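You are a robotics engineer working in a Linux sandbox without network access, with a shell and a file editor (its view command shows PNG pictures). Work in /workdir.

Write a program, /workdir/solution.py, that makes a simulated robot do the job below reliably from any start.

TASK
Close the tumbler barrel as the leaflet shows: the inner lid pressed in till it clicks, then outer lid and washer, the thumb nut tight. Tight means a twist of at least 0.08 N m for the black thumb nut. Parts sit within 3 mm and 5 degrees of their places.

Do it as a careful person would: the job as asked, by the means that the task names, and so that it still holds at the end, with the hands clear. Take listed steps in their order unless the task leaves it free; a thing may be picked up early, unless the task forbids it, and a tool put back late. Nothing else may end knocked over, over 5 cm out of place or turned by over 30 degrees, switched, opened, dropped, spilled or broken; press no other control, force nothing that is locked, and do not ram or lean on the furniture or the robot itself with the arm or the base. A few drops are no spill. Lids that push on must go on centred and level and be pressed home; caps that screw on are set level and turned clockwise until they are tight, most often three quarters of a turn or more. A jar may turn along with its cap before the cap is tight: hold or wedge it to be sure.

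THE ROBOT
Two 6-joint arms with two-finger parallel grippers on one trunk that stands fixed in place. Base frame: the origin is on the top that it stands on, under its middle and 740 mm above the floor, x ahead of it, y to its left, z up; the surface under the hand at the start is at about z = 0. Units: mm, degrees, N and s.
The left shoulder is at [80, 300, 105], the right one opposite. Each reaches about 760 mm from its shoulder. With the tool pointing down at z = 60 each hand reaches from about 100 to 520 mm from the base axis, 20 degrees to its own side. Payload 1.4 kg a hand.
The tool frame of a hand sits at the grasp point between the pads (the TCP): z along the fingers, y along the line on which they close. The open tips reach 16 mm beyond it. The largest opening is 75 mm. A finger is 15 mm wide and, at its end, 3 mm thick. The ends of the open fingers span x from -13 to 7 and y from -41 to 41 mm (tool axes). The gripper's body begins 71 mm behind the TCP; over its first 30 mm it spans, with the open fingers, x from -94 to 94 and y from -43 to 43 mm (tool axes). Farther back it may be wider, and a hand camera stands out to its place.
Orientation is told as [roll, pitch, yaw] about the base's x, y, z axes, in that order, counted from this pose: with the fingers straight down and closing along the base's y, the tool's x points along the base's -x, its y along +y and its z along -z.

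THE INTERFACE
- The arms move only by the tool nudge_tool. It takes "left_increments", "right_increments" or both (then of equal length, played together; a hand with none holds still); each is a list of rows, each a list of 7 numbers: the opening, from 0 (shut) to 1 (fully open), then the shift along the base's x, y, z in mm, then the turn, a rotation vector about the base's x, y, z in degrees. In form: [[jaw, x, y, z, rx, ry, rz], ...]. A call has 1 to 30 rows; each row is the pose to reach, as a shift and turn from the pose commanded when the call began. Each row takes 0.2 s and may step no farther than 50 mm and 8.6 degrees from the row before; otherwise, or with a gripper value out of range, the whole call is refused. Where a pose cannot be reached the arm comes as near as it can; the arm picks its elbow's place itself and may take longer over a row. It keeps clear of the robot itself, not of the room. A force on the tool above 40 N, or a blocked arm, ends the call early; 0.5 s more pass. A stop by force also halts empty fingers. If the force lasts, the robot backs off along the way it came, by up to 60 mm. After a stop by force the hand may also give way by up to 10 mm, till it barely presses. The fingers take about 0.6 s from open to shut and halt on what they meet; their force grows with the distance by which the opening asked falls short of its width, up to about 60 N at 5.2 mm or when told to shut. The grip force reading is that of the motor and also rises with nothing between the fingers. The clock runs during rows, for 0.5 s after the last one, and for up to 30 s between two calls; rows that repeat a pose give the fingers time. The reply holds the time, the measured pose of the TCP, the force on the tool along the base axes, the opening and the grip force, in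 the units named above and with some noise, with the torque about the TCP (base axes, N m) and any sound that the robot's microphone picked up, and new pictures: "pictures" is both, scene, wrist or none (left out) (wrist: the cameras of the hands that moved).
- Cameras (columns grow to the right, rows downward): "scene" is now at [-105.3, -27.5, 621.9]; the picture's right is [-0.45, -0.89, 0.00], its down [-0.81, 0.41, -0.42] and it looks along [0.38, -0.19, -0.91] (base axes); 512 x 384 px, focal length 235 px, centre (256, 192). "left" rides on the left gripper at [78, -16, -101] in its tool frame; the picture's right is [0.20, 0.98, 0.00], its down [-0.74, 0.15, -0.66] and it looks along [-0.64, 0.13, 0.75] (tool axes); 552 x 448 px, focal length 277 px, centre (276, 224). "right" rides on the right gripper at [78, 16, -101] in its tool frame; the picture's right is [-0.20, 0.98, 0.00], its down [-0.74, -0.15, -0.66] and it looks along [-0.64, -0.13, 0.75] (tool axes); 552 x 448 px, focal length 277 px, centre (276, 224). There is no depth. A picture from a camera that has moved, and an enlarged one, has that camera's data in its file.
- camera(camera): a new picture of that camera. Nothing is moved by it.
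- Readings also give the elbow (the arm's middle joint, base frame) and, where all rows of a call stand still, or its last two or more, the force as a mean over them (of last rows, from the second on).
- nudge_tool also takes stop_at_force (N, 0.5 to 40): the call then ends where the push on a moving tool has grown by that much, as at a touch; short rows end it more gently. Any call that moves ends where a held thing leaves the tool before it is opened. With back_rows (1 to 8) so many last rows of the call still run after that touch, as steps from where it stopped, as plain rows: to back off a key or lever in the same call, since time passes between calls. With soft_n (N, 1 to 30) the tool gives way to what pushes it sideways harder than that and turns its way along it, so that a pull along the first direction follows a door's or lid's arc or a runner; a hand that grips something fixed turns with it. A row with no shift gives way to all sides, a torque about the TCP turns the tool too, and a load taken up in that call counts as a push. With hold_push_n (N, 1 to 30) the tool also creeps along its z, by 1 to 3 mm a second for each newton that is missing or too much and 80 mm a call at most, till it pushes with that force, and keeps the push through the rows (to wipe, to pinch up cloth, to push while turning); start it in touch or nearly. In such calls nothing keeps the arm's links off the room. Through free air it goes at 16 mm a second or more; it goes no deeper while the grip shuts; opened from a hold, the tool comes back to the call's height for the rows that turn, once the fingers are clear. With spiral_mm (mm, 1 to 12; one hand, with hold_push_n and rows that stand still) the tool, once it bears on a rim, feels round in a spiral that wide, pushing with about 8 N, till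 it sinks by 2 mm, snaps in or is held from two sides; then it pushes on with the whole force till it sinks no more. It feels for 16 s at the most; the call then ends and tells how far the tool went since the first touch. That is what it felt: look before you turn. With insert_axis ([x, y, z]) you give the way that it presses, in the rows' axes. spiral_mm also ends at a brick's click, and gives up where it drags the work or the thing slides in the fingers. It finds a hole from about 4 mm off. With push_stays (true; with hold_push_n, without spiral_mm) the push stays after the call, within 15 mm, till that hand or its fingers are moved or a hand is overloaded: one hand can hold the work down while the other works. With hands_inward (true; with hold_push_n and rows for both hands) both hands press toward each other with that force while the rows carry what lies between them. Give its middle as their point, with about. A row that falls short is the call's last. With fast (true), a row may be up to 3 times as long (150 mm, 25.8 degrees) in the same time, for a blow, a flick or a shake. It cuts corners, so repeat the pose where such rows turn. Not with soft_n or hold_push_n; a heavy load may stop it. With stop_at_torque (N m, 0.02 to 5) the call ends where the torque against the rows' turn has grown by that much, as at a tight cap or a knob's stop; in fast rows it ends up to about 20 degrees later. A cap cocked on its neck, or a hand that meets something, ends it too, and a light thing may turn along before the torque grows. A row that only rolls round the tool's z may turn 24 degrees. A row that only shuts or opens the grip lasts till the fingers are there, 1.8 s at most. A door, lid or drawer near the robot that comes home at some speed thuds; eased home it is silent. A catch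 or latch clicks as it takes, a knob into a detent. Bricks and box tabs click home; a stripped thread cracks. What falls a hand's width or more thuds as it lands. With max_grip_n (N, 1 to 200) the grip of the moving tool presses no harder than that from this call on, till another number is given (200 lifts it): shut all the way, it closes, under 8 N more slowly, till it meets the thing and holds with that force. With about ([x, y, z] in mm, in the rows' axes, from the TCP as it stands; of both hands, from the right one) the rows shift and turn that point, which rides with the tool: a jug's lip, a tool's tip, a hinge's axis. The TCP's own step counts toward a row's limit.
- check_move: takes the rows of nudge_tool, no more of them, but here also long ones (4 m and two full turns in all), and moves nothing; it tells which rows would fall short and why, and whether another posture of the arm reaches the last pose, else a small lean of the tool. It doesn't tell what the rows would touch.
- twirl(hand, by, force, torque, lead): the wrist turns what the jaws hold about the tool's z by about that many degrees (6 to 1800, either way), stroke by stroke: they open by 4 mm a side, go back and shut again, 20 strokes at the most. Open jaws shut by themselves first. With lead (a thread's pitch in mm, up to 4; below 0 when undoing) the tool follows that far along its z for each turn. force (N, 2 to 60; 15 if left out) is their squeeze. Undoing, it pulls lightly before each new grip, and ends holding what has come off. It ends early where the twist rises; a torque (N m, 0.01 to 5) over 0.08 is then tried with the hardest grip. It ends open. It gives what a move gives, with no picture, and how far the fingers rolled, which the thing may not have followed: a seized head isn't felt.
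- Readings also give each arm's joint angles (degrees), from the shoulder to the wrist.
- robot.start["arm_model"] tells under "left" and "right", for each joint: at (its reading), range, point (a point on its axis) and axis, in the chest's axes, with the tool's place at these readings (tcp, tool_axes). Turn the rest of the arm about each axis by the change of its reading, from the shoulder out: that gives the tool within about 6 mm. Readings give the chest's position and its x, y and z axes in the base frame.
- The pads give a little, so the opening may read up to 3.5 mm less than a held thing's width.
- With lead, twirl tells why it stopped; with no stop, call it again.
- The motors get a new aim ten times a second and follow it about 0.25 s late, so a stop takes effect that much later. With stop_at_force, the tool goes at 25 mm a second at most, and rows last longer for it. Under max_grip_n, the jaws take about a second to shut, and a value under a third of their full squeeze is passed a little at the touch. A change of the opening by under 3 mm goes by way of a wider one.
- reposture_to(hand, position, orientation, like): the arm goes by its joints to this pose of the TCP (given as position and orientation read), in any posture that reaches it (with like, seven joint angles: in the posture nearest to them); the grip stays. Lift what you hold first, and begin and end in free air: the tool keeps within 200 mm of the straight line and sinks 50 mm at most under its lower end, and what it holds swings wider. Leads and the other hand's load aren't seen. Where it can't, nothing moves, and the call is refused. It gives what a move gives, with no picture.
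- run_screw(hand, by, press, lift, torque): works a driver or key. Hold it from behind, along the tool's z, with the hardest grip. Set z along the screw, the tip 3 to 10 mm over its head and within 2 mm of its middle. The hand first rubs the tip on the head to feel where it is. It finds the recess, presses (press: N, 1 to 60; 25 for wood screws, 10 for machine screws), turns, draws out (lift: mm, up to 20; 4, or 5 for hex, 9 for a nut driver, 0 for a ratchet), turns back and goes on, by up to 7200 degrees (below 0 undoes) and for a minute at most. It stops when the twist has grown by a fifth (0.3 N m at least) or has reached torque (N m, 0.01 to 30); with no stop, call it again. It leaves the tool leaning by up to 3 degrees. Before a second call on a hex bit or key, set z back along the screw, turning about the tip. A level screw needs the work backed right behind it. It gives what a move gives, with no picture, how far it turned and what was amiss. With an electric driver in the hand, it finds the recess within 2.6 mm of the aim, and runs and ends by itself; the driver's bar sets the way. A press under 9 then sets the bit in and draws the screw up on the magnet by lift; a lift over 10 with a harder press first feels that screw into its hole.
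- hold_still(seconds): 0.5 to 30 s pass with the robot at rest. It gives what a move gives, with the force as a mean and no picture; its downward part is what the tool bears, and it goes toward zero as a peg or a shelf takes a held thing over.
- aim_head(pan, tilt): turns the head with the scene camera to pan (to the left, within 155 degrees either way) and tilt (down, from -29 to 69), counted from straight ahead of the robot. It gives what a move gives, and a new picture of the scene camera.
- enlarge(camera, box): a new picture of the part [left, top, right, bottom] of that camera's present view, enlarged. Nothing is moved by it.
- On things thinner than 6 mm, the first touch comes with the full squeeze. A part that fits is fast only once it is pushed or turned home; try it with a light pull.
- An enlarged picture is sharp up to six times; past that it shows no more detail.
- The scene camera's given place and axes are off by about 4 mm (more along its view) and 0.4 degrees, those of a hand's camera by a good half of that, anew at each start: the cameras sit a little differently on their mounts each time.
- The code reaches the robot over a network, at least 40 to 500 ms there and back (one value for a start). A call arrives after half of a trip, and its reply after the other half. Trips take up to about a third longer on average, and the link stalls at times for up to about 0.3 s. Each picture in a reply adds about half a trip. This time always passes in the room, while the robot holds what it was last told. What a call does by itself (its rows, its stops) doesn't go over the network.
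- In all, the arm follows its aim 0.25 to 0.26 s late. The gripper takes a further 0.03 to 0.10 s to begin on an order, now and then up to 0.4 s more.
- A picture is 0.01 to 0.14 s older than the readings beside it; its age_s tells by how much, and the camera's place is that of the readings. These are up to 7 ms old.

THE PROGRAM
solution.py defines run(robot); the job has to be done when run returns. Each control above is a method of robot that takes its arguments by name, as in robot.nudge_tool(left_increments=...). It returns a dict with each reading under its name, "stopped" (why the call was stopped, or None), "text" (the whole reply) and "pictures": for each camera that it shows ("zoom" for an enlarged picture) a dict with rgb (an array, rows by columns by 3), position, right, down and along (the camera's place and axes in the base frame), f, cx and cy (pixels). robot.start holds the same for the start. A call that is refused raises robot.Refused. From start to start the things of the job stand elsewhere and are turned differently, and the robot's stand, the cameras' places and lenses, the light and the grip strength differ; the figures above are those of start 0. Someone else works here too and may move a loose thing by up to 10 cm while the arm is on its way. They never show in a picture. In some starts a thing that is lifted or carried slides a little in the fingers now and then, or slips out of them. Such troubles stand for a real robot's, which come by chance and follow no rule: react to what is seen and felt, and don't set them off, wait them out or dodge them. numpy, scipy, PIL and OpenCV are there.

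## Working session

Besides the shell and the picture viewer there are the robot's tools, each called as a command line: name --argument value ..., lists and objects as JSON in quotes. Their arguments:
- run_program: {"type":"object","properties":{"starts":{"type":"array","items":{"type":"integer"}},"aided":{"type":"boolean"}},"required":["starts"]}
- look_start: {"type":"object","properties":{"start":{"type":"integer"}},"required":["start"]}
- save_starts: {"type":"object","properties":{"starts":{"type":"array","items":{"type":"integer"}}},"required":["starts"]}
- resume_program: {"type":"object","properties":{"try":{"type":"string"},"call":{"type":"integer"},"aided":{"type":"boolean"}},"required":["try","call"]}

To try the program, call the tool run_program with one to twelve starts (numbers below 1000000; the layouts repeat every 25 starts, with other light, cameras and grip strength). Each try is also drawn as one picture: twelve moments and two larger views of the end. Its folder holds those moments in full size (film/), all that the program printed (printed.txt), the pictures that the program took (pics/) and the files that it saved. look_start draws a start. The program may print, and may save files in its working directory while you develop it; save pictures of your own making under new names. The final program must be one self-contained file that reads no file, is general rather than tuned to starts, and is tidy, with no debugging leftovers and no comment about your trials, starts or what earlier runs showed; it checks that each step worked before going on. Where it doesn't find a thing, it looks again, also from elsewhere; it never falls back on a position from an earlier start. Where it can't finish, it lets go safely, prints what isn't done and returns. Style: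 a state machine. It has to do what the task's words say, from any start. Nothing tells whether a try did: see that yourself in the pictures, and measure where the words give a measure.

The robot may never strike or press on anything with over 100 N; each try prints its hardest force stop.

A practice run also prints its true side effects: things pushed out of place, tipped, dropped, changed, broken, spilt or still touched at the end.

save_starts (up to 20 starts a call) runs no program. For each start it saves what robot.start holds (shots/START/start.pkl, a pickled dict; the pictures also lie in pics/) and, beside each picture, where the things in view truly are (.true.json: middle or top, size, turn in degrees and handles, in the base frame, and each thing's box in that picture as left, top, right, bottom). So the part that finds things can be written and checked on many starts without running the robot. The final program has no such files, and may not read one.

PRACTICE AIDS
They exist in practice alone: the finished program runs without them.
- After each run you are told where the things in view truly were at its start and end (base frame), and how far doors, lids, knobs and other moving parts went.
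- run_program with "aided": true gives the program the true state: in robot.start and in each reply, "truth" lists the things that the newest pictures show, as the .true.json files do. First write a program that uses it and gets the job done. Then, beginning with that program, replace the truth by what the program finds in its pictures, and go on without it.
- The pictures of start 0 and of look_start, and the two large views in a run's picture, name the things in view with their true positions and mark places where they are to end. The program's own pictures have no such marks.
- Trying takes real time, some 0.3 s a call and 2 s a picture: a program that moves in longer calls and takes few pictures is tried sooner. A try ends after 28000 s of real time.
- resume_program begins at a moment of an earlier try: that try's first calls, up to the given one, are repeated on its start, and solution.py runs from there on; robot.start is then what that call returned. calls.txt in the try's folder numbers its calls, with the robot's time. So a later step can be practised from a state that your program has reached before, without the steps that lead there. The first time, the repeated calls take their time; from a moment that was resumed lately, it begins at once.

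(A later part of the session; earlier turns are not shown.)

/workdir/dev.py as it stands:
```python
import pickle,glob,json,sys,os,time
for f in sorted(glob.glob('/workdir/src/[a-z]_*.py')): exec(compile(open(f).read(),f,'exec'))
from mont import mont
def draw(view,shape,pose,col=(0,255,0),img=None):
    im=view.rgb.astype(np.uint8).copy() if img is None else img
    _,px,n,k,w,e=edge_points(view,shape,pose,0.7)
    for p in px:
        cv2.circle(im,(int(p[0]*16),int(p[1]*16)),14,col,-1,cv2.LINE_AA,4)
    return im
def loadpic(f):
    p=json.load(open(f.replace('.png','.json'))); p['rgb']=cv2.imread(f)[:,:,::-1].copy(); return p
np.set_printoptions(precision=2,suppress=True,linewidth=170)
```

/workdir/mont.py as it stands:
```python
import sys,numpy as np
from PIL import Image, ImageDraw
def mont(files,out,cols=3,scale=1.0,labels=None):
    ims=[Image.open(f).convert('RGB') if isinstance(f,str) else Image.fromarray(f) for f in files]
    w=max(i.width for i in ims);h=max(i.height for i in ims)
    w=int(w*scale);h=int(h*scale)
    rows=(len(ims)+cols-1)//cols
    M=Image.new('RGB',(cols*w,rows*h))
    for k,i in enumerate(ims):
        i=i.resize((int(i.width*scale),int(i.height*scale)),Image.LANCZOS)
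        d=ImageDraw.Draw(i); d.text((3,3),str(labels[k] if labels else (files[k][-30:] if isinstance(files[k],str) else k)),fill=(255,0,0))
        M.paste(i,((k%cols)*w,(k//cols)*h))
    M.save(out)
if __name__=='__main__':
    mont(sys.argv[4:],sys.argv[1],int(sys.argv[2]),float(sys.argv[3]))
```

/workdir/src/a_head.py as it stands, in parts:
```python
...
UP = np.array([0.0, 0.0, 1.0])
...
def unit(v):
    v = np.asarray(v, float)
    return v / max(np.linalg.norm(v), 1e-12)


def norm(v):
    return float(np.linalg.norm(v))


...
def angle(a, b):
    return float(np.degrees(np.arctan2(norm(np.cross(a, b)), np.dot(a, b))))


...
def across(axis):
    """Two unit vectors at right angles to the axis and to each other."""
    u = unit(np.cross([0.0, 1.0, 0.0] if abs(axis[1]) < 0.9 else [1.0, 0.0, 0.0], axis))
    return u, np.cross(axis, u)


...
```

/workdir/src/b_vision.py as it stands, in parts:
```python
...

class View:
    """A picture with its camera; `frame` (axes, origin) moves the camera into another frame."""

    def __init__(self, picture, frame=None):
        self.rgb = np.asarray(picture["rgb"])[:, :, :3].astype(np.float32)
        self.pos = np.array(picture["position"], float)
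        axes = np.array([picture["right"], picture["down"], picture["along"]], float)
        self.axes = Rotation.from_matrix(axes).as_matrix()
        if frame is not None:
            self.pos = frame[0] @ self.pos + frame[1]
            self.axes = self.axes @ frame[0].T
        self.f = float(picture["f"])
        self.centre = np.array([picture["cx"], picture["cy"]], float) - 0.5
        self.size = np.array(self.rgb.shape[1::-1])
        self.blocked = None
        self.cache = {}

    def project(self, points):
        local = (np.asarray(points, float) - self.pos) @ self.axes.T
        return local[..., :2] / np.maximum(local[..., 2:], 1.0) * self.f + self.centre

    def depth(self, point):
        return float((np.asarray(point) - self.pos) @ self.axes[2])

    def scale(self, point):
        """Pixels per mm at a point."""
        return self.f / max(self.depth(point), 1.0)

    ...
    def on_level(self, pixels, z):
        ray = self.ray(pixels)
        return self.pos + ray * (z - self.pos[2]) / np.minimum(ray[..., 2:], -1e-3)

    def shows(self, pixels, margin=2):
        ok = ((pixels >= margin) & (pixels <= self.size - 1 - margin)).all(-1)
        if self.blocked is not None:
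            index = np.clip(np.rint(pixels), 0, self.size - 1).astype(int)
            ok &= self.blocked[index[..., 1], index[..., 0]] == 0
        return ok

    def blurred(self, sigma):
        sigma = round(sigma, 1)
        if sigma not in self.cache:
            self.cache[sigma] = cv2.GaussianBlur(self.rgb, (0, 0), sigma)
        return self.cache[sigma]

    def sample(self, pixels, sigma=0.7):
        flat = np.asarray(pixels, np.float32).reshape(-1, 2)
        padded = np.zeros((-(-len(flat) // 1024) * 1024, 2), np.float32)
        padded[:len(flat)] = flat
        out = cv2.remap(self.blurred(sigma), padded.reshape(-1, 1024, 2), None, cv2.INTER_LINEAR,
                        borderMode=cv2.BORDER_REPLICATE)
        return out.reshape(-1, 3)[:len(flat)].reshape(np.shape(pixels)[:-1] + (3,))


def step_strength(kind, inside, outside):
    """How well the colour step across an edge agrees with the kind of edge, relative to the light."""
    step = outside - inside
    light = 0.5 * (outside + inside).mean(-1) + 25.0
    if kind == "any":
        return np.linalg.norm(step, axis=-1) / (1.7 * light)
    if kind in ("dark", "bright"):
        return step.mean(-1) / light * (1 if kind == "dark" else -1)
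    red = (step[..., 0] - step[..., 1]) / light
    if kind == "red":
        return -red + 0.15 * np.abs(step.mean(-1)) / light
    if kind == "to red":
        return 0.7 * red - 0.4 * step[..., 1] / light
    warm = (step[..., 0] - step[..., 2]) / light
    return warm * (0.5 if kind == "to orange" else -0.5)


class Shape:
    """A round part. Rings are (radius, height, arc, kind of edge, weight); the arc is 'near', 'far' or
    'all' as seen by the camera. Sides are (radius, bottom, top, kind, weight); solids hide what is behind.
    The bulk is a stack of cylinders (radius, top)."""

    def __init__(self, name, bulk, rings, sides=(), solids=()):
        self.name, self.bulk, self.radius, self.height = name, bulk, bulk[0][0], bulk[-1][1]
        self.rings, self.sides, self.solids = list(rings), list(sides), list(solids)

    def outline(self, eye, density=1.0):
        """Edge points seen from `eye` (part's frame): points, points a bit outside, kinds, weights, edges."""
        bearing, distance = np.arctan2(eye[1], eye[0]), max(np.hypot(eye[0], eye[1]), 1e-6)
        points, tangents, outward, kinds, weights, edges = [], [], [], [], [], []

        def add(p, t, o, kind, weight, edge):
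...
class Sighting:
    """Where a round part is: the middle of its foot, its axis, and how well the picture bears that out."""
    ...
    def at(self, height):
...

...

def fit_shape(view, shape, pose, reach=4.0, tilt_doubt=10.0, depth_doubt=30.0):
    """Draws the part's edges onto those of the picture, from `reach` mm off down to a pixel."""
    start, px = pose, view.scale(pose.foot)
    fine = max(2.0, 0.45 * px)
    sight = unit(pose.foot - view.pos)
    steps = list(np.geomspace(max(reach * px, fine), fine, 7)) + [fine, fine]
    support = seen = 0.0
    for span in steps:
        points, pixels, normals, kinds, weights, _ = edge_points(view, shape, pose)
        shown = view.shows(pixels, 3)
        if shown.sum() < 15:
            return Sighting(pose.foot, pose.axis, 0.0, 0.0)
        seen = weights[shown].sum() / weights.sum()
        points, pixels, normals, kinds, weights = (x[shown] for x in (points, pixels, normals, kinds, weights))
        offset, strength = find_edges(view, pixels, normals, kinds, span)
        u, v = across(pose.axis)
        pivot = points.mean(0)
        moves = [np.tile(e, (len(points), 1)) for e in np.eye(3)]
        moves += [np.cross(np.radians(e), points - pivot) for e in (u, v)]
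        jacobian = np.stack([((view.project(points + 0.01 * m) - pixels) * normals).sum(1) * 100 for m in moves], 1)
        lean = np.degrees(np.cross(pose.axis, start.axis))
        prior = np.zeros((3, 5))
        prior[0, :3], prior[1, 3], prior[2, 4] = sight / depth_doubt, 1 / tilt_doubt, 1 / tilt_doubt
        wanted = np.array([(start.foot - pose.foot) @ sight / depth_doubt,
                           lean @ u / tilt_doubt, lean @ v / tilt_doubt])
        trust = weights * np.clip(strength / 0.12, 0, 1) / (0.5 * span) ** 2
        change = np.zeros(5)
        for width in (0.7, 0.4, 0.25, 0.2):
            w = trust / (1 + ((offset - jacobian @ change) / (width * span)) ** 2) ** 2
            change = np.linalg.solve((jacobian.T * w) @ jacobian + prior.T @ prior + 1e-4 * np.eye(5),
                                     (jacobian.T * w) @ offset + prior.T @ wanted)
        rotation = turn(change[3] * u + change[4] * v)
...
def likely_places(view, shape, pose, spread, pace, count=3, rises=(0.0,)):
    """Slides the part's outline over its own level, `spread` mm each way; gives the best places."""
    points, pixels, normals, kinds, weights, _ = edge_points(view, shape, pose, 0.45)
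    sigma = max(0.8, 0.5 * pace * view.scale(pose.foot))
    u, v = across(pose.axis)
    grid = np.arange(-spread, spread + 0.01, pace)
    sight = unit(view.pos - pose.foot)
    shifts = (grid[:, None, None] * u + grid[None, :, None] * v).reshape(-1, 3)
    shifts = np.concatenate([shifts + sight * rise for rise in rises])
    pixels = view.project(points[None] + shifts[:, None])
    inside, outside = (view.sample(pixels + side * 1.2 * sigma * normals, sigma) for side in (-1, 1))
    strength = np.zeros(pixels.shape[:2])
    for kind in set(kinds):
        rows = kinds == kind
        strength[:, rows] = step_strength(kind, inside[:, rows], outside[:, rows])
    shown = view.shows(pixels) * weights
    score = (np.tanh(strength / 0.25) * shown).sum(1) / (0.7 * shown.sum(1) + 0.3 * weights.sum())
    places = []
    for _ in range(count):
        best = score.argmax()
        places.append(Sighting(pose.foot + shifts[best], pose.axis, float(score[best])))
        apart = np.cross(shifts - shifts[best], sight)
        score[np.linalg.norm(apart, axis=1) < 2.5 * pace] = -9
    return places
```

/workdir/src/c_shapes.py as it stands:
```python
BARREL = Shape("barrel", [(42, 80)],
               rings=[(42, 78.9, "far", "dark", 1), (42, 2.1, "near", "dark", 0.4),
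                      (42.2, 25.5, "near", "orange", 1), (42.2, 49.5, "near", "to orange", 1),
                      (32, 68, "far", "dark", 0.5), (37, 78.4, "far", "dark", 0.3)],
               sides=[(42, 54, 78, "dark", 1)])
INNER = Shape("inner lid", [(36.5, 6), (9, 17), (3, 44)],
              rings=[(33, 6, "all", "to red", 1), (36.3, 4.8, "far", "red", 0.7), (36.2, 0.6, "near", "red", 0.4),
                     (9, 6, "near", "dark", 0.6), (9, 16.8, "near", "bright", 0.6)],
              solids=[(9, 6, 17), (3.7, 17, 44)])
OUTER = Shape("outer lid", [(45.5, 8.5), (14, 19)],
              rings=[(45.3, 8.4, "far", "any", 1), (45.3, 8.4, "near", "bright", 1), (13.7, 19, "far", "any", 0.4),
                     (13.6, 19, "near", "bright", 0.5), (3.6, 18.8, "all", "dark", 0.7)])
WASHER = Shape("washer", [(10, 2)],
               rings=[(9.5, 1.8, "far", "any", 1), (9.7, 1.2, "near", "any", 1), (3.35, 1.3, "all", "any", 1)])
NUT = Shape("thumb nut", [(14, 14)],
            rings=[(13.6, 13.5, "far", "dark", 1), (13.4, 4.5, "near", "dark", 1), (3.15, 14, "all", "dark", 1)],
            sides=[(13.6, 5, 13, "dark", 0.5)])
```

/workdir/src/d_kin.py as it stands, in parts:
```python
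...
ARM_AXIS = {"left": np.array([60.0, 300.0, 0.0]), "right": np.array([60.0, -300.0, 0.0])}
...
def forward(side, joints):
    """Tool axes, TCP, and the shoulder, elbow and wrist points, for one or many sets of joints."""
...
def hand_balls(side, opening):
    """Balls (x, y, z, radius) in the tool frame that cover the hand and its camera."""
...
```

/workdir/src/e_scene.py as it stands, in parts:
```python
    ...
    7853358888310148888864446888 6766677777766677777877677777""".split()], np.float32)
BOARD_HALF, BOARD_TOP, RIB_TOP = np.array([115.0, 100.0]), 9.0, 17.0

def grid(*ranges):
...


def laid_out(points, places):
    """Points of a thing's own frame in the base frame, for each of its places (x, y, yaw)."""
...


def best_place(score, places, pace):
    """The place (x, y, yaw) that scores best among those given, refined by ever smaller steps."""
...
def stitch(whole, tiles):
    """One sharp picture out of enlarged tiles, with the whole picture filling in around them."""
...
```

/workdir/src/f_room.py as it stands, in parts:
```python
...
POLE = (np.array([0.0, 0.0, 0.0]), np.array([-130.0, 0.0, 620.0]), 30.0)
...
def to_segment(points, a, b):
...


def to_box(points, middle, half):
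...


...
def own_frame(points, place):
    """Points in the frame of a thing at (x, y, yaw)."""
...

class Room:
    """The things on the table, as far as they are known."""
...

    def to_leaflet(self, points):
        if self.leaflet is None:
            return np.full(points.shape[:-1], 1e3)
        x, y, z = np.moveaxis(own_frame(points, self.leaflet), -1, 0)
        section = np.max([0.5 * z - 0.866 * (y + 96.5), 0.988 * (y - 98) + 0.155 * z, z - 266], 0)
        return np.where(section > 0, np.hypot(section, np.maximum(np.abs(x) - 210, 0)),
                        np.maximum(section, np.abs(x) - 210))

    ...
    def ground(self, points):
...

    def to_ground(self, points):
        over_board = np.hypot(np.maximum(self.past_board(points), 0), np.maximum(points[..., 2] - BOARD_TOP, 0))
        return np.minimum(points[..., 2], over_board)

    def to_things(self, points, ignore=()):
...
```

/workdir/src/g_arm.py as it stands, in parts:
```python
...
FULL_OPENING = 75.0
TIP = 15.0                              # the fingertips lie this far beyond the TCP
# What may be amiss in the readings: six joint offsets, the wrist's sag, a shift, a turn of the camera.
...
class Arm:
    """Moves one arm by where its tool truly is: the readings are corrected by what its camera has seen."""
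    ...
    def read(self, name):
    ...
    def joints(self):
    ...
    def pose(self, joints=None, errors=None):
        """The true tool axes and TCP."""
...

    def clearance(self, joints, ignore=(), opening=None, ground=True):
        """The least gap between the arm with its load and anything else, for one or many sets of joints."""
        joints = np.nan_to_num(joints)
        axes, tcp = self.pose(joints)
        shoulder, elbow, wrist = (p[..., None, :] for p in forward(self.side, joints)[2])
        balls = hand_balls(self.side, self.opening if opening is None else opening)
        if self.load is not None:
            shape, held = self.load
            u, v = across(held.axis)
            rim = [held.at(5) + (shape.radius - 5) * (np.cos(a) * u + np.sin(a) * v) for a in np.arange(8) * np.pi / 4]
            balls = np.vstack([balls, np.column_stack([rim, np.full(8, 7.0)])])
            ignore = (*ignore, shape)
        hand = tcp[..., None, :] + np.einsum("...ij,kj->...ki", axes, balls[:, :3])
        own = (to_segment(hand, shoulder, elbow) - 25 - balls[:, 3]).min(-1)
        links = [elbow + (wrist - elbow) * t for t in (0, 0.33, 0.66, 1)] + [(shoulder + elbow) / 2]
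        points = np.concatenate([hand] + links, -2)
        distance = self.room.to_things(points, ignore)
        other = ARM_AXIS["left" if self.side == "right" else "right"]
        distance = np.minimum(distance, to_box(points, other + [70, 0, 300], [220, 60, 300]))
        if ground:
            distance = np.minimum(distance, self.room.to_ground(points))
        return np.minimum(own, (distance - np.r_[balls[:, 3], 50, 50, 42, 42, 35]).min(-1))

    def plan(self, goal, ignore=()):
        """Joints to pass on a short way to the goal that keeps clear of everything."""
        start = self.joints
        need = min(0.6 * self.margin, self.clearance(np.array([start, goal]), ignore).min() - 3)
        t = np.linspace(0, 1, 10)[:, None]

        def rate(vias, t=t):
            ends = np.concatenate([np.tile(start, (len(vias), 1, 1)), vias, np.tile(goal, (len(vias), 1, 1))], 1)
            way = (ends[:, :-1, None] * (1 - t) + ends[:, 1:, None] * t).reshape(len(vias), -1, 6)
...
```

View /workdir/v/a.png

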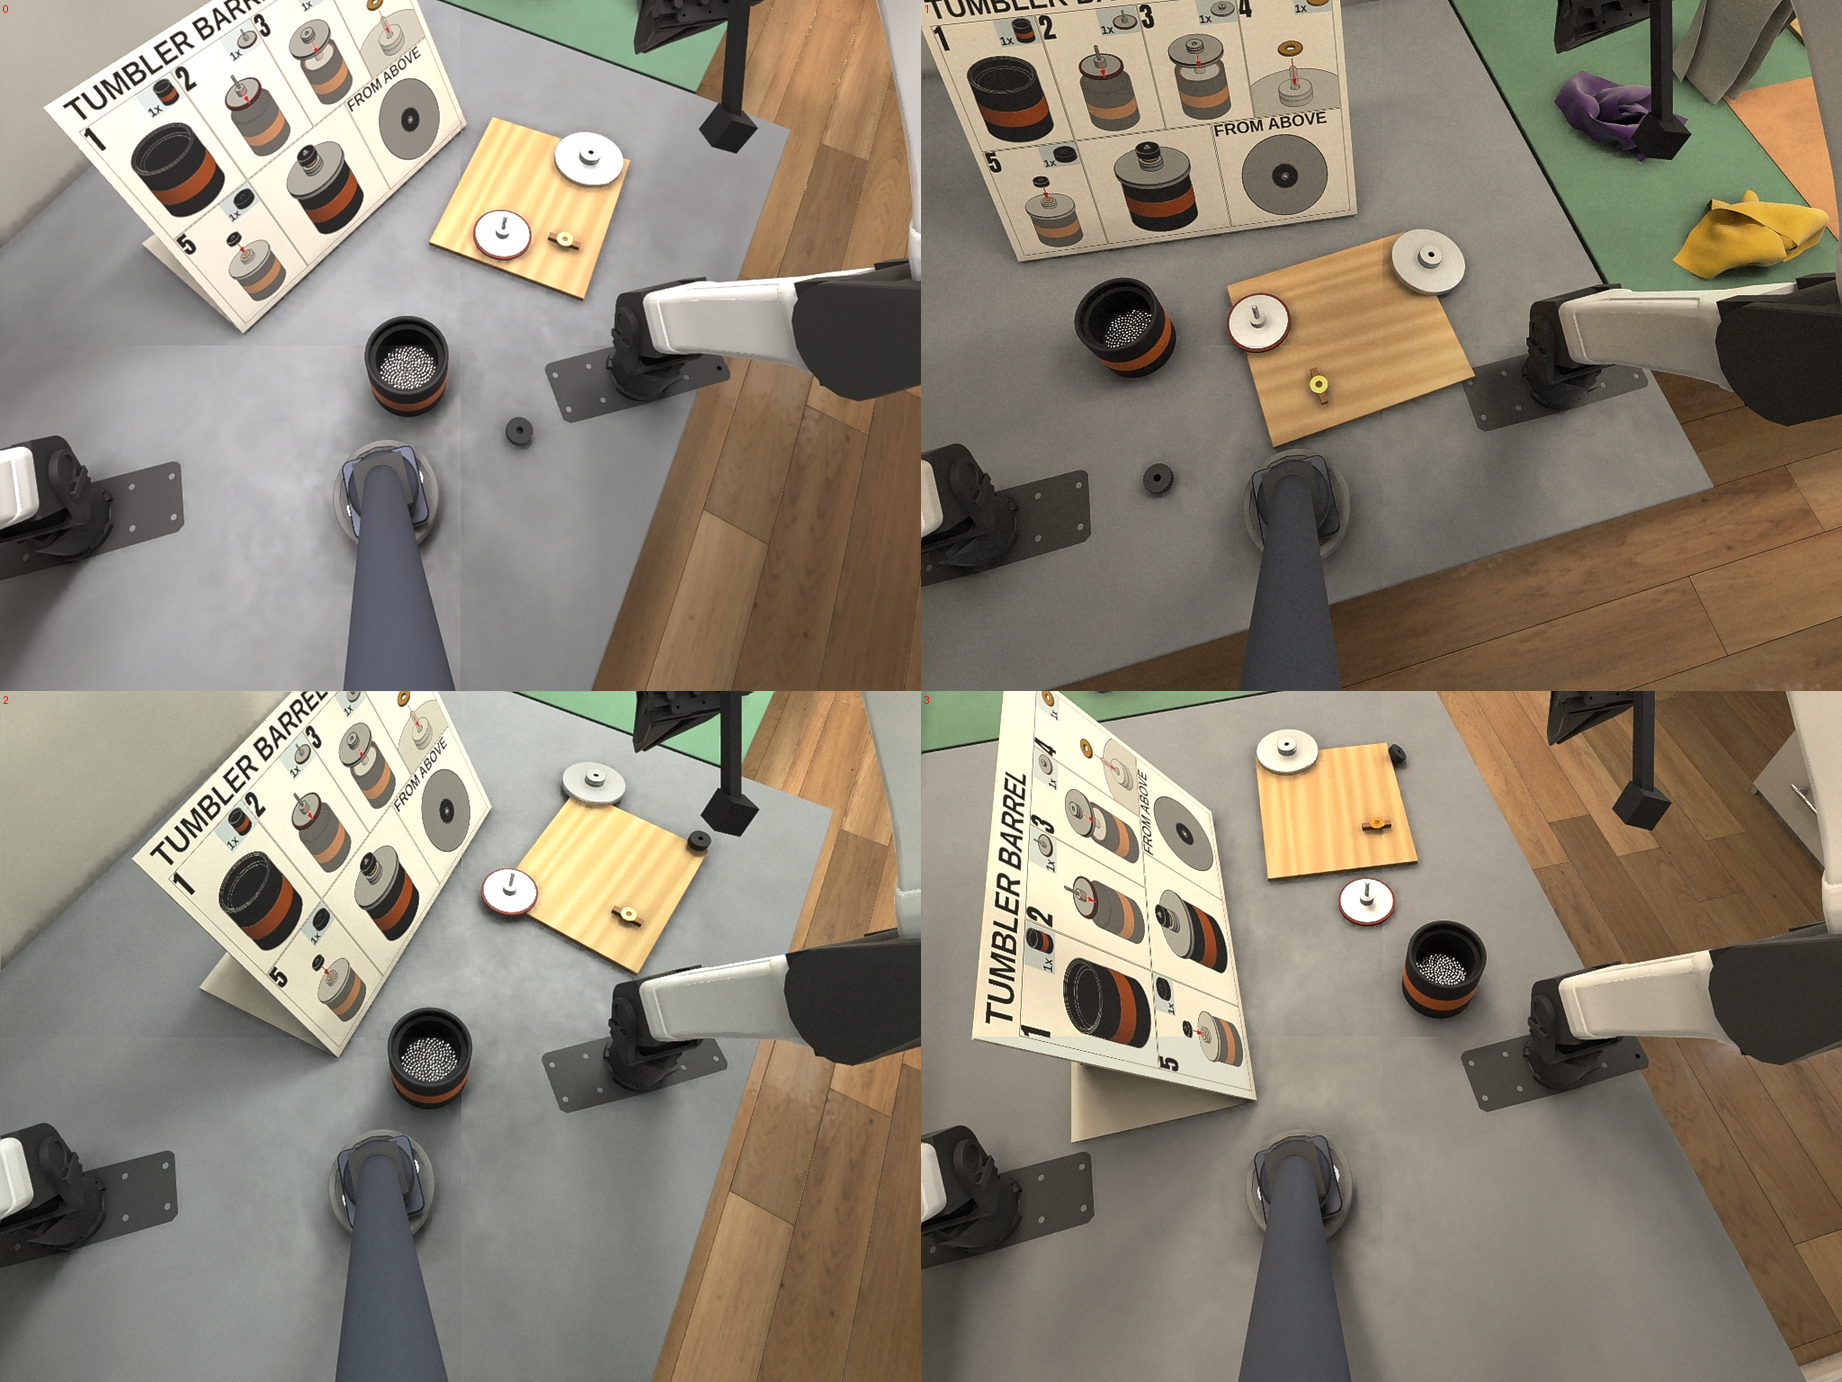

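```bash
cd /workdir && python3 - <<'EOF'
s=open('src/b_vision.py').read()
s=s.replace('''    def blurred(self, sigma):''','''    def block(self, corners=(), balls=()):
        """Marks a convex body, given by its corners, and balls (x, y, z, radius) as not to be looked at."""
        if len(corners):
            cv2.fillConvexPoly(self.blocked, cv2.convexHull(np.rint(self.project(corners)).astype(np.int32)), 1)
        for ball in balls:
            if self.depth(ball[:3]) > ball[3]:
                centre = tuple(int(round(c)) for c in np.clip(self.project(ball[:3]), -1e5, 1e5))
                cv2.circle(self.blocked, centre, int(ball[3] * self.scale(ball[:3])), 1, -1)

    def blurred(self, sigma):''')
s=s.replace("        self.blocked = None\n","        self.blocked = np.zeros(self.rgb.shape[:2], np.uint8)\n")
s=s.replace('''        ok = ((pixels >= margin) & (pixels <= self.size - 1 - margin)).all(-1)
        if self.blocked is not None:
            index = np.clip(np.rint(pixels), 0, self.size - 1).astype(int)
            ok &= self.blocked[index[..., 1], index[..., 0]] == 0
        return ok
''','''        index = np.clip(np.rint(pixels), 0, self.size - 1).astype(int)
        inside = ((pixels >= margin) & (pixels <= self.size - 1 - margin)).all(-1)
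        return inside & (self.blocked[index[..., 1], index[..., 0]] == 0)
''')
s=s.replace('''def fit_shape(view, shape, pose, reach=4.0, tilt_doubt=10.0, depth_doubt=30.0):''','''def fit_shape(view, shape, pose, reach=4.0, tilt_doubt=10.0, height_doubt=30.0):''')
s=s.replace('''    sight = unit(pose.foot - view.pos)
    steps =''','''    steps =''')
s=s.replace("prior[0, :3], prior[1, 3], prior[2, 4] = sight / depth_doubt,","prior[0, :3], prior[1, 3], prior[2, 4] = start.axis / height_doubt,")
s=s.replace("(start.foot - pose.foot) @ sight / depth_doubt,","(start.foot - pose.foot) @ start.axis / height_doubt,")
s=s.replace('''    The bulk is a stack of cylinders (radius, top)."""

    def __init__(self, name, bulk, rings, sides=(), solids=()):
''','''    The bulk is a stack of cylinders (radius, top). The face is (colour, inner radius, outer radius, height)."""

    def __init__(self, name, bulk, rings, face=None, sides=(), solids=()):
''').replace("        self.rings, self.sides, self.solids = list(rings), list(sides), list(solids)","        self.rings, self.face, self.sides, self.solids = list(rings), face, list(sides), list(solids)")
s+='''

def circle(pose, radius, height, count=24):
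    u, v = across(pose.axis)
    a = np.arange(count)[:, None] * 2 * np.pi / count
    return pose.at(height) + radius * (np.cos(a) * u + np.sin(a) * v)


def right_colour(view, shape, pose):
    """Whether the part's face has the colour that it should have."""
    if shape.face is None:
        return True
    colour, inner, outer, height = shape.face
    pixels = view.project(np.concatenate([circle(pose, r, height) for r in np.linspace(inner, outer, 3)]))
    pixels = pixels[view.shows(pixels)]
    if len(pixels) < 6:
        return True
    red, green, blue = face = np.median(view.sample(pixels), 0)
    around = np.percentile(view.sample(view.project(circle(pose, shape.radius + 6, 0))).mean(-1), 70)
    tint = (face.max() - face.min()) / (face.mean() + 25)
    if colour == "black":
        return face.mean() < 0.75 * around and tint < 0.25
    if colour == "steel":
        return tint < 0.25
    return (red + green) / 2 - blue > 0.12 * face.mean() or face.min() > 235


def locate(view, shape, guess, spread, tilt_doubt=10.0, height_doubt=30.0, rises=(0.0,)):
    """The part within `spread` mm of the guess. A part that may lean is also tried at steep angles."""
    pace = min(max(spread / 14, 0.8), 0.12 * shape.radius + 1)
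    places = likely_places(view, shape, guess, spread, pace, 3, rises) if spread > 1 else [guess]
    found = []
    for place in places:
        found.append(fit_shape(view, shape, place, max(1.5 * pace, 0.1 * shape.radius), tilt_doubt, height_doubt))
        if found[-1].support > 0.75 and right_colour(view, shape, found[-1]):
            return found[-1]
    if tilt_doubt > 15:
        for lean in (0.3, 0.8):
            for axis in circle(Sighting([0, 0, 0], guess.axis), lean, 1, 6):
                start = Sighting(places[0].at(shape.bulk[0][1] / 2) - unit(axis) * shape.bulk[0][1] / 2, axis)
                start = likely_places(view, shape, start, 0.4 * shape.radius, pace, 1)[0]
                found.append(fit_shape(view, shape, start, 1.5 * pace + 1, tilt_doubt, height_doubt))
    found = [pose for pose in found if right_colour(view, shape, pose)]
    return max(found, key=lambda pose: pose.support * min(2 * pose.seen, 1), default=Sighting(guess.foot, guess.axis))
'''
open('src/b_vision.py','w').write(s)
s=open('src/c_shapes.py').read()
s=s.replace('''              solids=[(9, 6, 17)''','''              face=("steel", 14, 29, 6), solids=[(9, 6, 17)''')
s=s.replace('''(3.6, 18.8, "all", "dark", 0.7)])''','''(3.6, 18.8, "all", "dark", 0.7)],
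              face=("steel", 22, 41, 8.4))''')
s=s.replace('''(3.35, 1.3, "all", "any", 1)])''','''(3.35, 1.3, "all", "any", 1)],
               face=("brass", 5, 8, 2))''')
s=s.replace('''            sides=[(13.6''','''            face=("black", 5, 11, 14), sides=[(13.6''')
open('src/c_shapes.py','w').write(s)
s=open('src/e_scene.py').read()
s=s.replace("BOARD_HALF,","WORK_AREA = np.array([[-90.0, -590.0], [710.0, 410.0]])\nBOARD_HALF,")
s+='''

def find_board(view):
    """The wooden board's place (x, y, yaw), or None."""
    along = np.linspace(-0.85, 0.85, 7)
    outward = np.repeat([[1, 0], [-1, 0], [0, 1], [0, -1]], len(along), 0)
    edge = (outward + np.abs(outward[:, ::-1]) * np.tile(along, 4)[:, None]) * BOARD_HALF

    def warmth(places, offset):
        points = np.column_stack([edge + outward * offset, np.full(len(edge), BOARD_TOP - 2)])
        pixels = view.project(laid_out(points, places))
        colour = view.sample(pixels, max(0.4 * abs(offset), 1.0))
        return np.where(view.shows(pixels), (colour[..., 0] - colour[..., 2]) / (colour.mean(-1) + 25), np.nan)

    def score(places, coarse):
        steps = [warmth(places, -offset) - warmth(places, offset) for offset in ((16,) if coarse else (2.5, 6, 12))]
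        return np.nan_to_num(np.clip(np.array(steps) / 0.3, -1, 1), nan=0.2).mean((0, 2))

    places = grid(*(np.arange(low + 60, high - 60, 16.0) for low, high in WORK_AREA.T), np.arange(0, 180, 10.0))
    place, merit = best_place(score, places, np.array([12.0, 12.0, 6.0]))
    return place if merit > 0.4 else None


def find_part(view, shape, ground):
    """The best sighting of a part anywhere in the work area; `ground` gives the height under points."""
    places = []
    for x, y in grid(*(np.arange(low + 50, high, 100.0) for low, high in WORK_AREA.T)):
        if view.shows(view.project(grid([x - 45, x, x + 45], [y - 45, y, y + 45], [0]))).any():
            places += likely_places(view, shape, Sighting([x, y, 4]), 50, 0.08 * shape.radius + 1.5, 2)
    found = []
    for place in sorted(places, key=lambda p: -p.support)[:10]:
        top = place.at(shape.bulk[0][1])
        level = 0.0 if shape is BARREL else ground(top) + (RIB_TOP - BOARD_TOP) * (shape is WASHER and ground(top) > 0)
        guess = Sighting(view.on_level(view.project(top), level + shape.bulk[0][1]) - UP * shape.bulk[0][1])
        doubt = 0.3 if shape in (BARREL, WASHER) else 20 if len(found) < 2 else 10
        found.append(locate(view, shape, guess, 5, doubt, 0.3 if shape is BARREL else 1.5))
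    return max(found, key=lambda pose: pose.support * min(1.5 * pose.seen, 1), default=Sighting([0, 0, 0]))
'''
open('src/e_scene.py','w').write(s)
s=open('src/f_room.py').read()
s=s.replace('''    def to_leaflet(self''','''    def block_fixtures(self, view):
        """Hides the leaflet, the pole and the arms' feet in a picture."""
        if self.leaflet is not None:
            corners = [(x, y, z) for x in (-214, 214) for y, z in ((-98, 2), (55, 270), (98, 2))]
            view.block(laid_out(np.array(corners, float), self.leaflet[None])[0])
        view.block(balls=[(*(POLE[1] * t), 44 if t == 0 else 24) for t in np.linspace(0, 0.9, 40)])
        for axis in ARM_AXIS.values():
            view.block(axis + grid([-36, 36], [-98, 98], [4]), [(*axis[:2], z, 45) for z in (30, 70, 110)])

    def to_leaflet(self''')
open('src/f_room.py','w').write(s)
s=open('src/g_arm.py').read()
old=s[s.index("    def clearance("):s.index("    def plan(")]
new='''    def balls(self, joints, opening=None):
        """Middles and radii of balls that cover the links (the first LINK_BALLS of them), the hand and its load."""
        axes, tcp = self.pose(joints)
        shoulder, elbow, wrist = (p[..., None, :] for p in forward(self.side, joints)[2])
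        hand = hand_balls(self.side, self.opening if opening is None else opening)
        if self.load is not None:
            shape, held = self.load
            hand = np.vstack([hand, np.column_stack([circle(held, shape.radius - 5, 5, 8), np.full(8, 7.0)])])
        t = np.linspace(0, 1, LINK_BALLS // 2)[:, None]
        middles = [shoulder + (elbow - shoulder) * t, elbow + (wrist - elbow) * t,
                   tcp[..., None, :] + np.einsum("...ij,kj->...ki", axes, hand[:, :3])]
        return np.concatenate(middles, -2), np.r_[35, 35, 35, 45, 55, 55, 50, 45, 42, 42, hand[:, 3]]

    def clearance(self, joints, ignore=(), opening=None, ground=True):
        """The least gap between the arm with its load and anything else, for one or many sets of joints."""
        points, radii = self.balls(np.nan_to_num(joints), opening)
        own = to_segment(points[..., LINK_BALLS:, :], points[..., :1, :], points[..., 4:5, :]) - 25 - radii[LINK_BALLS:]
        points, radii = points[..., 3:, :], radii[3:]
        distance = self.room.to_things(points, (*ignore, self.load and self.load[0]))
        other = ARM_AXIS["left" if self.side == "right" else "right"]
        distance = np.minimum(distance, to_box(points, other + [70, 0, 300], [220, 60, 300]))
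        if ground:
            distance = np.minimum(distance, self.room.to_ground(points))
        return np.minimum(own.min(-1), (distance - radii).min(-1))

'''
s=s.replace(old,new).replace("TIP = 15.0","LINK_BALLS = 10\nTIP = 15.0")
open('src/g_arm.py','w').write(s)
EOF
cat > t14.py <<'EOF'
exec(open('dev.py').read())
NAMES={'tumbler barrel':BARREL,'inner lid':INNER,'outer lid':OUTER,'black thumb nut':NUT,'brass washer':WASHER}
class R: pass
for i in map(int,sys.argv[1:]):
    S=pickle.load(open(f'runs/009_start{i}/survey.pkl','rb')); v=stitch(S['base'],S['tiles'])
    r=R(); r.start=pickle.load(open(f'shots/{i}/start.pkl','rb'))
    T={}
    for k in (i,i+25):
        if k<40: T.update({o['name']:o for o in json.load(open(f'shots/{k}/pics/000_scene.true.json'))['things']})
    T.update({o['name']:o for o in S['truth']})
    room=Room(); room.leaflet=S['leaflet']; room.block_fixtures(v)
    for s,q in zip(('left','right'),S['joints']):
        a=Arm(r,s,room); a.opening=4; p,rad=a.balls(q); v.block(balls=np.column_stack([p,rad]))
    t0=time.time(); room.board=find_board(v); b=T['lid board']
    out=f"{i} board {(room.board-[*b['centre'][:2],b['yaw']%180]).round()}"
    im=np.clip(v.rgb*(1-.4*v.blocked[...,None]),0,255).astype(np.uint8)
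    for n,sh in NAMES.items():
        p=find_part(v,sh,room.ground); im=draw(v,sh,p,img=im)
        e=(p.at(sh.height/2)-T[n]['centre']).round() if n in T else p.foot.round()
        out+=f" | {n[-6:]} {e} t{angle(p.axis,UP):.0f} s{p.support:.2f}"
        if p.support>.5: v.block(np.concatenate([circle(p,sh.radius,z) for z in (0,sh.bulk[0][1])]))
    print(out,round(time.time()-t0,1)); cv2.imwrite(f'v/s{i}.png',im[:,:,::-1])
EOF
export OMP_NUM_THREADS=1; python3 t14.py 0 1 2 4 5 6 > /tmp/a.txt & python3 t14.py 10 13 16 19 22 23; wait; cat /tmp/a.txt
```

```text
10 board [-0.  1.  0.] | barrel [ 3. -2. -0.] t0 s0.64 | er lid [ 2. -2.  1.] t1 s0.75 | er lid [ 5. -5. -5.] t6 s0.85 | mb nut [ 7. -8. -9.] t1 s0.92 | washer [ 236. -368.   17.] t0 s0.88 16.6
13 board [-3.  3. -1.] | barrel [-1.  3. -0.] t0 s0.76 | er lid [-2.  3.  1.] t1 s0.84 | er lid [-3.  2. -1.] t0 s0.80 | mb nut [-0.  2.  0.] t5 s0.76 | washer [ 190. -241.   17.] t0 s0.93 10.6
16 board [ 1.  4. -1.] | barrel [ 2.  5. -0.] t0 s0.79 | er lid [-0.  4.  1.] t4 s0.81 | er lid [ 3.  2. -5.] t7 s0.79 | mb nut [2. 5. 0.] t4 s0.88 | washer [ 1.  4. -0.] t0 s0.95 9.1
19 board [-6.  0. -1.] | barrel [-3. -2. -0.] t0 s0.46 | er lid [-7. -0.  1.] t0 s0.69 | er lid [-8. -0. -1.] t1 s0.83 | mb nut [-3. -0.  0.] t1 s0.89 | washer [-16.  16.   0.] t0 s0.48 11.8
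22 board [ 3. -1.  1.] | barrel [ 4. -1. -0.] t0 s0.79 | er lid [1. 1. 5.] t2 s0.79 | er lid [15. -1. -9.] t2 s0.74 | mb nut [12. -4. -6.] t38 s0.82 | washer [-2. 11.  0.] t0 s0.59 12.8
23 board [-2. -1.  1.] | barrel [-2. -0. -0.] t0 s0.73 | er lid [-1. -0.  1.] t2 s0.85 | er lid [-1. -0. -0.] t1 s0.82 | mb nut [-0. -0. -2.] t21 s0.83 | washer [108. -38.  17.] t0 s0.98 10.0
0 board [-5. -5.  0.] | barrel [-3. -7. -0.] t0 s0.56 | er lid [-6. -4.  3.] t1 s0.74 | er lid [-5. -5. -1.] t1 s0.81 | mb nut [-3. -6.  1.] t2 s0.88 | washer [-4. -5.  0.] t0 s0.87 12.3
1 board [-7.  2. -0.] | barrel [-8.  2. -0.] t0 s0.59 | er lid [-8.  3.  1.] t1 s0.88 | er lid [-5.  3. -7.] t10 s0.88 | mb nut [-7.  3.  1.] t4 s0.84 | washer [-6.  4. -0.] t0 s0.98 9.0
2 board [-2.  6.  1.] | barrel [ 1.  5. -0.] t0 s0.73 | er lid [1. 6. 1.] t1 s0.81 | er lid [ 5.  2. -7.] t8 s0.84 | mb nut [0. 6. 0.] t1 s0.93 | washer [1. 6. 0.] t0 s0.91 8.2
4 board [-5. -4. -1.] | barrel [-4. -8. -0.] t0 s0.43 | er lid [-5. -4. -0.] t0 s0.88 | er lid [-5. -2. -2.] t1 s0.76 | mb nut [-6. -6.  0.] t3 s0.94 | washer [-3. -4. -0.] t0 s0.93 11.0
5 board [-1. -0. -1.] | barrel [-2. -0. -0.] t0 s0.67 | er lid [ 1. -3. -6.] t15 s0.76 | er lid [ 2. -4. -6.] t6 s0.76 | mb nut [-2. -1.  0.] t2 s0.87 | washer [-1. -1. -0.] t0 s0.87 11.2
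6 board [-9.  8. -0.] | barrel [-8.  6. -0.] t0 s0.82 | er lid [-8.  7.  1.] t1 s0.81 | er lid [-2.  3. -9.] t11 s0.70 | mb nut [-9.  9.  0.] t1 s0.95 | washer [-7.  7. -0.] t0 s0.94 11.2
```

```bash
cd /workdir && cat > t15.py <<'EOF'
exec(open('dev.py').read())
ims=[]
for i,w in [(19,(448,-210,18)),(22,(428,-204,18)),(0,(236,-280,18)),(4,(117,-52,18))]:
    S=pickle.load(open(f'runs/009_start{i}/survey.pkl','rb')); v=stitch(S['base'],S['tiles']); x,y=v.project(w).astype(int)
    ims.append(cv2.resize(np.clip(v.rgb[y-35:y+35,x-35:x+35],0,255).astype(np.uint8),None,fx=5,fy=5,interpolation=cv2.INTER_CUBIC))
for i in (19,4):
    ims.append(cv2.resize(cv2.imread(f'v/s{i}.png')[:,:,::-1],(466,350),interpolation=cv2.INTER_AREA))
mont(ims,'v/a.png',3,1)
EOF
python3 t15.py
```

```text
(no output)
```

View /workdir/v/a.png

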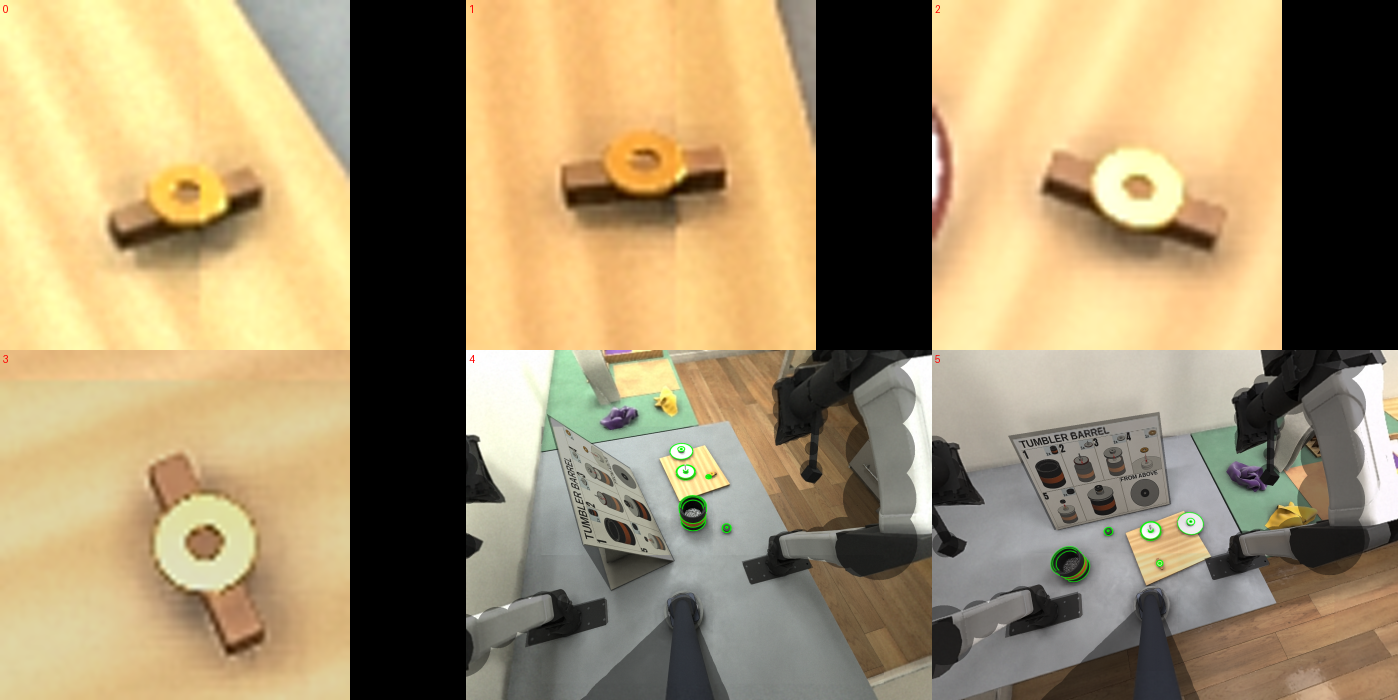

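```bash
cd /workdir && python3 - <<'EOF'
s=open('src/b_vision.py').read()
old=s[s.index("    pixels = view.project(points[None] + shifts[:, None])"):s.index("    places = []\n    for _ in range(count):")]
new='''    pixels = view.project(points[None] + shifts[:, None])
    inside, outside, before, after = (view.sample(pixels + 1.2 * sigma * way, sigma) for way in
                                      (-normals, normals, normals[:, ::-1] * [1, -1], normals[:, ::-1] * [-1, 1]))
    strength = -step_strength("any", before, after)
    for kind in set(kinds):
        rows = kinds == kind
        strength[:, rows] += step_strength(kind, inside[:, rows], outside[:, rows])
    shown = view.shows(pixels) * weights
    score = (np.tanh(np.maximum(strength, -0.03) / 0.12) * shown).sum(1) / (0.7 * shown.sum(1) + 0.3 * weights.sum())
'''
s=s.replace(old,new)
s=s.replace('''    step = outside - inside
    light = 0.5 * (outside + inside).mean(-1) + 25.0
    if kind == "any":
        return np.linalg.norm(step, axis=-1) / (1.7 * light)
    if kind in ("dark", "bright"):
        return step.mean(-1) / light * (1 if kind == "dark" else -1)
''','''    step = outside - inside
    light = (outside + inside) @ GREY / 2 + 25.0
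    if kind == "any":
        return np.sqrt(step ** 2 @ GREY) / light
    if kind in ("dark", "bright"):
        return step @ GREY / light * (1 if kind == "dark" else -1)
''').replace("np.abs(step.mean(-1))","np.abs(step @ GREY)").replace("class View:","GREY = np.full(3, 1 / 3, np.float32)\n\n\nclass View:")
open('src/b_vision.py','w').write(s)
s=open('src/e_scene.py').read()
old=s[s.index("def find_part("):]
new='''def candidates(view, shape):
    """Sightings of what may be the part, anywhere in the work area, the likeliest first."""
    places = []
    for x, y in grid(*(np.arange(low + 40, high, 80.0) for low, high in WORK_AREA.T)):
        pixels = view.project(grid(*[np.arange(-44, 45, 4.0)] * 2, [0]) + [x, y, 4])
        colours = view.sample(pixels[view.shows(pixels)], 1.5)
        if len(colours) > 20 and np.ptp(colours, axis=0).max() > 0.3 * np.median(colours):
            places += likely_places(view, shape, Sighting([x, y, 4]), 40, 0.08 * shape.radius + 1.4, 3)
    found = []
    for place in sorted(places, key=lambda p: -p.support)[:12]:
        if all(norm((place.foot - other.foot)[:2]) > 0.7 * shape.radius for other in found):
            found.append(locate(view, shape, place, 0, 0.3 if shape is BARREL else 10 if found else 20, 8))
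    return sorted(found, key=lambda pose: -pose.support * min(1.5 * pose.seen, 1))
'''
s=s.replace(old,new)
open('src/e_scene.py','w').write(s)
s=open('src/f_room.py').read()
s=s.replace("np.linspace(0, 0.9, 40)","np.linspace(0, 0.8, 40)").replace("44 if t == 0 else 24","44 if t == 0 else 20")
s=s.replace('''    def to_ground(self''','''    def rested(self, shape, pose, eye):
        """Moves a sighting along the line of sight till the part rests on what is under it."""
        sight = pose.at(shape.bulk[0][1]) - eye
        for _ in range(2):
            under = np.concatenate([circle(pose, shape.radius * part, 0) for part in (0.3, 0.6, 0.9)])
            gap = np.sort(under[:, 2] - self.ground(under))[1]
            if shape is WASHER and self.on_rib(pose):
                gap = pose.foot[2] - RIB_TOP
            pose = Sighting(pose.foot - sight * gap / sight[2], pose.axis, pose.support, pose.seen)
        return pose

    def on_rib(self, pose):
        return self.board is not None and norm(np.abs(own_frame(pose.foot, self.board)[:2]) - RIB_PLACE) < 20

    def to_ground(self''')
open('src/f_room.py','w').write(s)
s=open('src/e_scene.py').read()
s=s.replace("BOARD_HALF, BOARD_TOP, RIB_TOP = np.array([115.0, 100.0]), 9.0, 17.0","BOARD_HALF, BOARD_TOP = np.array([115.0, 100.0]), 9.0\nRIB_PLACE, RIB_TOP = np.array([50.0, 55.0]), 17.0      # the washer lies ready on a rib across the board")
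open('src/e_scene.py','w').write(s)
s=open('t14.py').read()
s=s.replace("p=find_part(v,sh,room.ground);","C=candidates(v,sh); p=room.rested(sh,C[0],v.pos);").replace('s{p.support:.2f}"','s{p.support:.2f}/{C[1].support:.2f}"')
open('t14.py','w').write(s)
EOF
export OMP_NUM_THREADS=1; python3 t14.py 0 1 2 4 5 6 > /tmp/a.txt & python3 t14.py 10 13 16 19 22 23; wait; cat /tmp/a.txt
```

```text
Traceback (most recent call last):
  File "/workdir/t14.py", line 18, in <module>
    C=candidates(v,sh); p=room.rested(sh,C[0],v.pos); im=draw(v,sh,p,img=im)
  File "/workdir/src/e_scene.py", line 99, in candidates
    colours = view.sample(pixels[view.shows(pixels)], 1.5)
  File "/workdir/src/b_vision.py", line 67, in sample
    out = cv2.remap(self.blurred(sigma), padded.reshape(-1, 1024, 2), None, cv2.INTER_LINEAR,
cv2.error: OpenCV(4.12.0) /io/opencv/modules/imgproc/src/imgwarp.cpp:1703: error: (-215:Assertion failed) !_map1.empty() in function 'remap'

Traceback (most recent call last):
  File "/workdir/t14.py", line 18, in <module>
    C=candidates(v,sh); p=room.rested(sh,C[0],v.pos); im=draw(v,sh,p,img=im)
  File "/workdir/src/e_scene.py", line 99, in candidates
    colours = view.sample(pixels[view.shows(pixels)], 1.5)
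  File "/workdir/src/b_vision.py", line 67, in sample
    out = cv2.remap(self.blurred(sigma), padded.reshape(-1, 1024, 2), None, cv2.INTER_LINEAR,
cv2.error: OpenCV(4.12.0) /io/opencv/modules/imgproc/src/imgwarp.cpp:1703: error: (-215:Assertion failed) !_map1.empty() in function 'remap'
```

```bash
cd /workdir && sed -i 's|padded = np.zeros((-(-len(flat) // 1024) \* 1024, 2), np.float32)|padded = np.zeros(((len(flat) // 1024 + 1) * 1024, 2), np.float32)|' src/b_vision.py
export OMP_NUM_THREADS=1; python3 t14.py 0 1 2 4 5 6 > /tmp/a.txt & python3 t14.py 10 13 16 19 22 23; wait; cat /tmp/a.txt
```

```text
10 board [-0.  1.  0.] | barrel [ 3. -2.  0.] t0 s0.78/0.33 | er lid [ 2. -2.  0.] t1 s0.76/0.22 | er lid [-1. -1.  1.] t6 s0.86/0.76 | mb nut [ 1. -1.  0.] t1 s0.93/0.49 | washer [ 236. -368.   17.] t5 s0.90/0.54 10.8
13 board [-3.  3. -1.] | barrel [-1.  3.  0.] t0 s0.80/0.53 | er lid [-2.  3.  0.] t0 s0.85/0.21 | er lid [-4.  2.  0.] t1 s0.84/0.75 | mb nut [-0.  2.  0.] t0 s0.95/0.51 | washer [ 190. -241.   17.] t3 s0.94/0.52 10.1
16 board [ 1.  4. -1.] | barrel [2. 5. 0.] t0 s0.80/0.29 | er lid [0. 4. 1.] t1 s0.91/0.21 | er lid [1. 3. 0.] t8 s0.81/0.56 | mb nut [2. 5. 1.] t3 s0.91/0.55 | washer [ 1.  4. -0.] t8 s0.97/0.91 9.9
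19 board [-6.  0. -1.] | barrel [-3. -1.  0.] t0 s0.67/0.28 | er lid [-6. -0.  0.] t0 s0.69/0.17 | er lid [-9. -0. -0.] t0 s0.84/0.71 | mb nut [-3.  0.  1.] t4 s0.90/0.50 | washer [-5. -0. -0.] t3 s0.83/0.66 9.7
22 board [ 3. -1.  1.] | barrel [ 3. -1.  0.] t0 s0.79/0.28 | er lid [ 4. -0.  1.] t1 s0.82/0.16 | er lid [ 5. -0.  0.] t1 s0.85/0.69 | mb nut [ 4. -1.  2.] t39 s0.83/0.40 | washer [ 5. -1. -0.] t3 s0.85/0.63 9.1
23 board [-2. -1.  1.] | barrel [-2. -0.  0.] t0 s0.79/0.28 | er lid [-1. -0.  0.] t1 s0.89/0.16 | er lid [-1. -0.  0.] t1 s0.82/0.56 | mb nut [-2. -1.  3.] t23 s0.87/0.49 | washer [108. -38.  17.] t4 s0.98/0.00 10.9
0 board [-5. -5.  0.] | barrel [-3. -7.  0.] t0 s0.75/0.25 | er lid [-4. -5.  0.] t0 s0.75/0.14 | er lid [-6. -4.  0.] t1 s0.82/0.62 | mb nut [-3. -6.  0.] t2 s0.91/0.75 | washer [-4. -5. -0.] t5 s0.88/0.52 10.0
1 board [-7.  2. -0.] | barrel [-8.  2.  0.] t0 s0.78/0.27 | er lid [-8.  3.  0.] t0 s0.88/0.19 | er lid [-9.  5.  1.] t10 s0.88/0.38 | mb nut [-6.  3.  1.] t3 s0.95/0.50 | washer [-7.  4. -0.] t3 s0.99/0.79 10.5
2 board [-2.  6.  1.] | barrel [1. 5. 0.] t0 s0.83/0.31 | er lid [2. 5. 0.] t0 s0.81/0.21 | er lid [-0.  6. -0.] t8 s0.84/0.74 | mb nut [0. 6. 0.] t1 s0.93/0.49 | washer [ 1.  6. -0.] t2 s0.91/0.46 10.0
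4 board [-5. -4. -1.] | barrel [-5. -7.  0.] t0 s0.80/0.32 | er lid [-5. -4.  0.] t0 s0.88/0.15 | er lid [-6. -1. -0.] t0 s0.85/0.67 | mb nut [-7. -6.  1.] t4 s0.93/0.66 | washer [-4. -4. -0.] t3 s0.98/0.77 10.3
5 board [-1. -0. -1.] | barrel [-2. -0.  0.] t0 s0.75/0.29 | er lid [-1. -1. -0.] t11 s0.91/0.28 | er lid [-3. -1. -0.] t7 s0.80/0.72 | mb nut [-3. -1.  1.] t4 s0.88/0.55 | washer [-1. -1. -0.] t3 s0.87/0.47 9.5
6 board [-9.  8. -0.] | barrel [-8.  6.  0.] t0 s0.83/0.47 | er lid [-7.  7.  0.] t0 s0.82/0.23 | er lid [-8.  8. -0.] t11 s0.69/0.62 | mb nut [-9.  9.  0.] t1 s0.95/0.52 | washer [-7.  8. -0.] t1 s0.95/0.51 11.3
```

```bash
cd /workdir && sed -e 's|out+=f" . {n\[-6:\]} .*|out+="".join(f" {n[-9:]} {c.foot.round()} {c.support:.2f} {c.seen:.2f};" for c in C[1:3] if c.support>.55)|' t14.py > t14b.py; export OMP_NUM_THREADS=1; python3 t14b.py 0 2 4 > /tmp/a.txt & python3 t14b.py 10 13 16; wait; cat /tmp/a.txt
```

```text
10 board [-0.  1.  0.] outer lid [ 9. -1.  8.] 0.76 0.47; thumb nut [ 299. -208.    5.] 0.64 0.33; ss washer [ 313. -506.    4.] 0.96 0.33; 10.6
13 board [-3.  3. -1.] outer lid [5. 4. 8.] 0.75 0.42; thumb nut [ 531. -526.    4.] 0.65 0.38; 9.8
16 board [ 1.  4. -1.] outer lid [ 5. -1.  8.] 0.56 0.48; ss washer [271.  61.   4.] 0.91 0.19; 9.4
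0 board [-5. -5.  0.] outer lid [3. 2. 3.] 0.62 0.42; thumb nut [ 131. -325.    4.] 0.75 0.31; 8.9
2 board [-2.  6.  1.] outer lid [8. 6. 6.] 0.74 0.41; 9.3
4 board [-5. -4. -1.] outer lid [ 4. -3.  7.] 0.67 0.49; thumb nut [ 129. -319.    4.] 0.66 0.37; ss washer [267.  84.   4.] 0.77 0.17; 8.7
```

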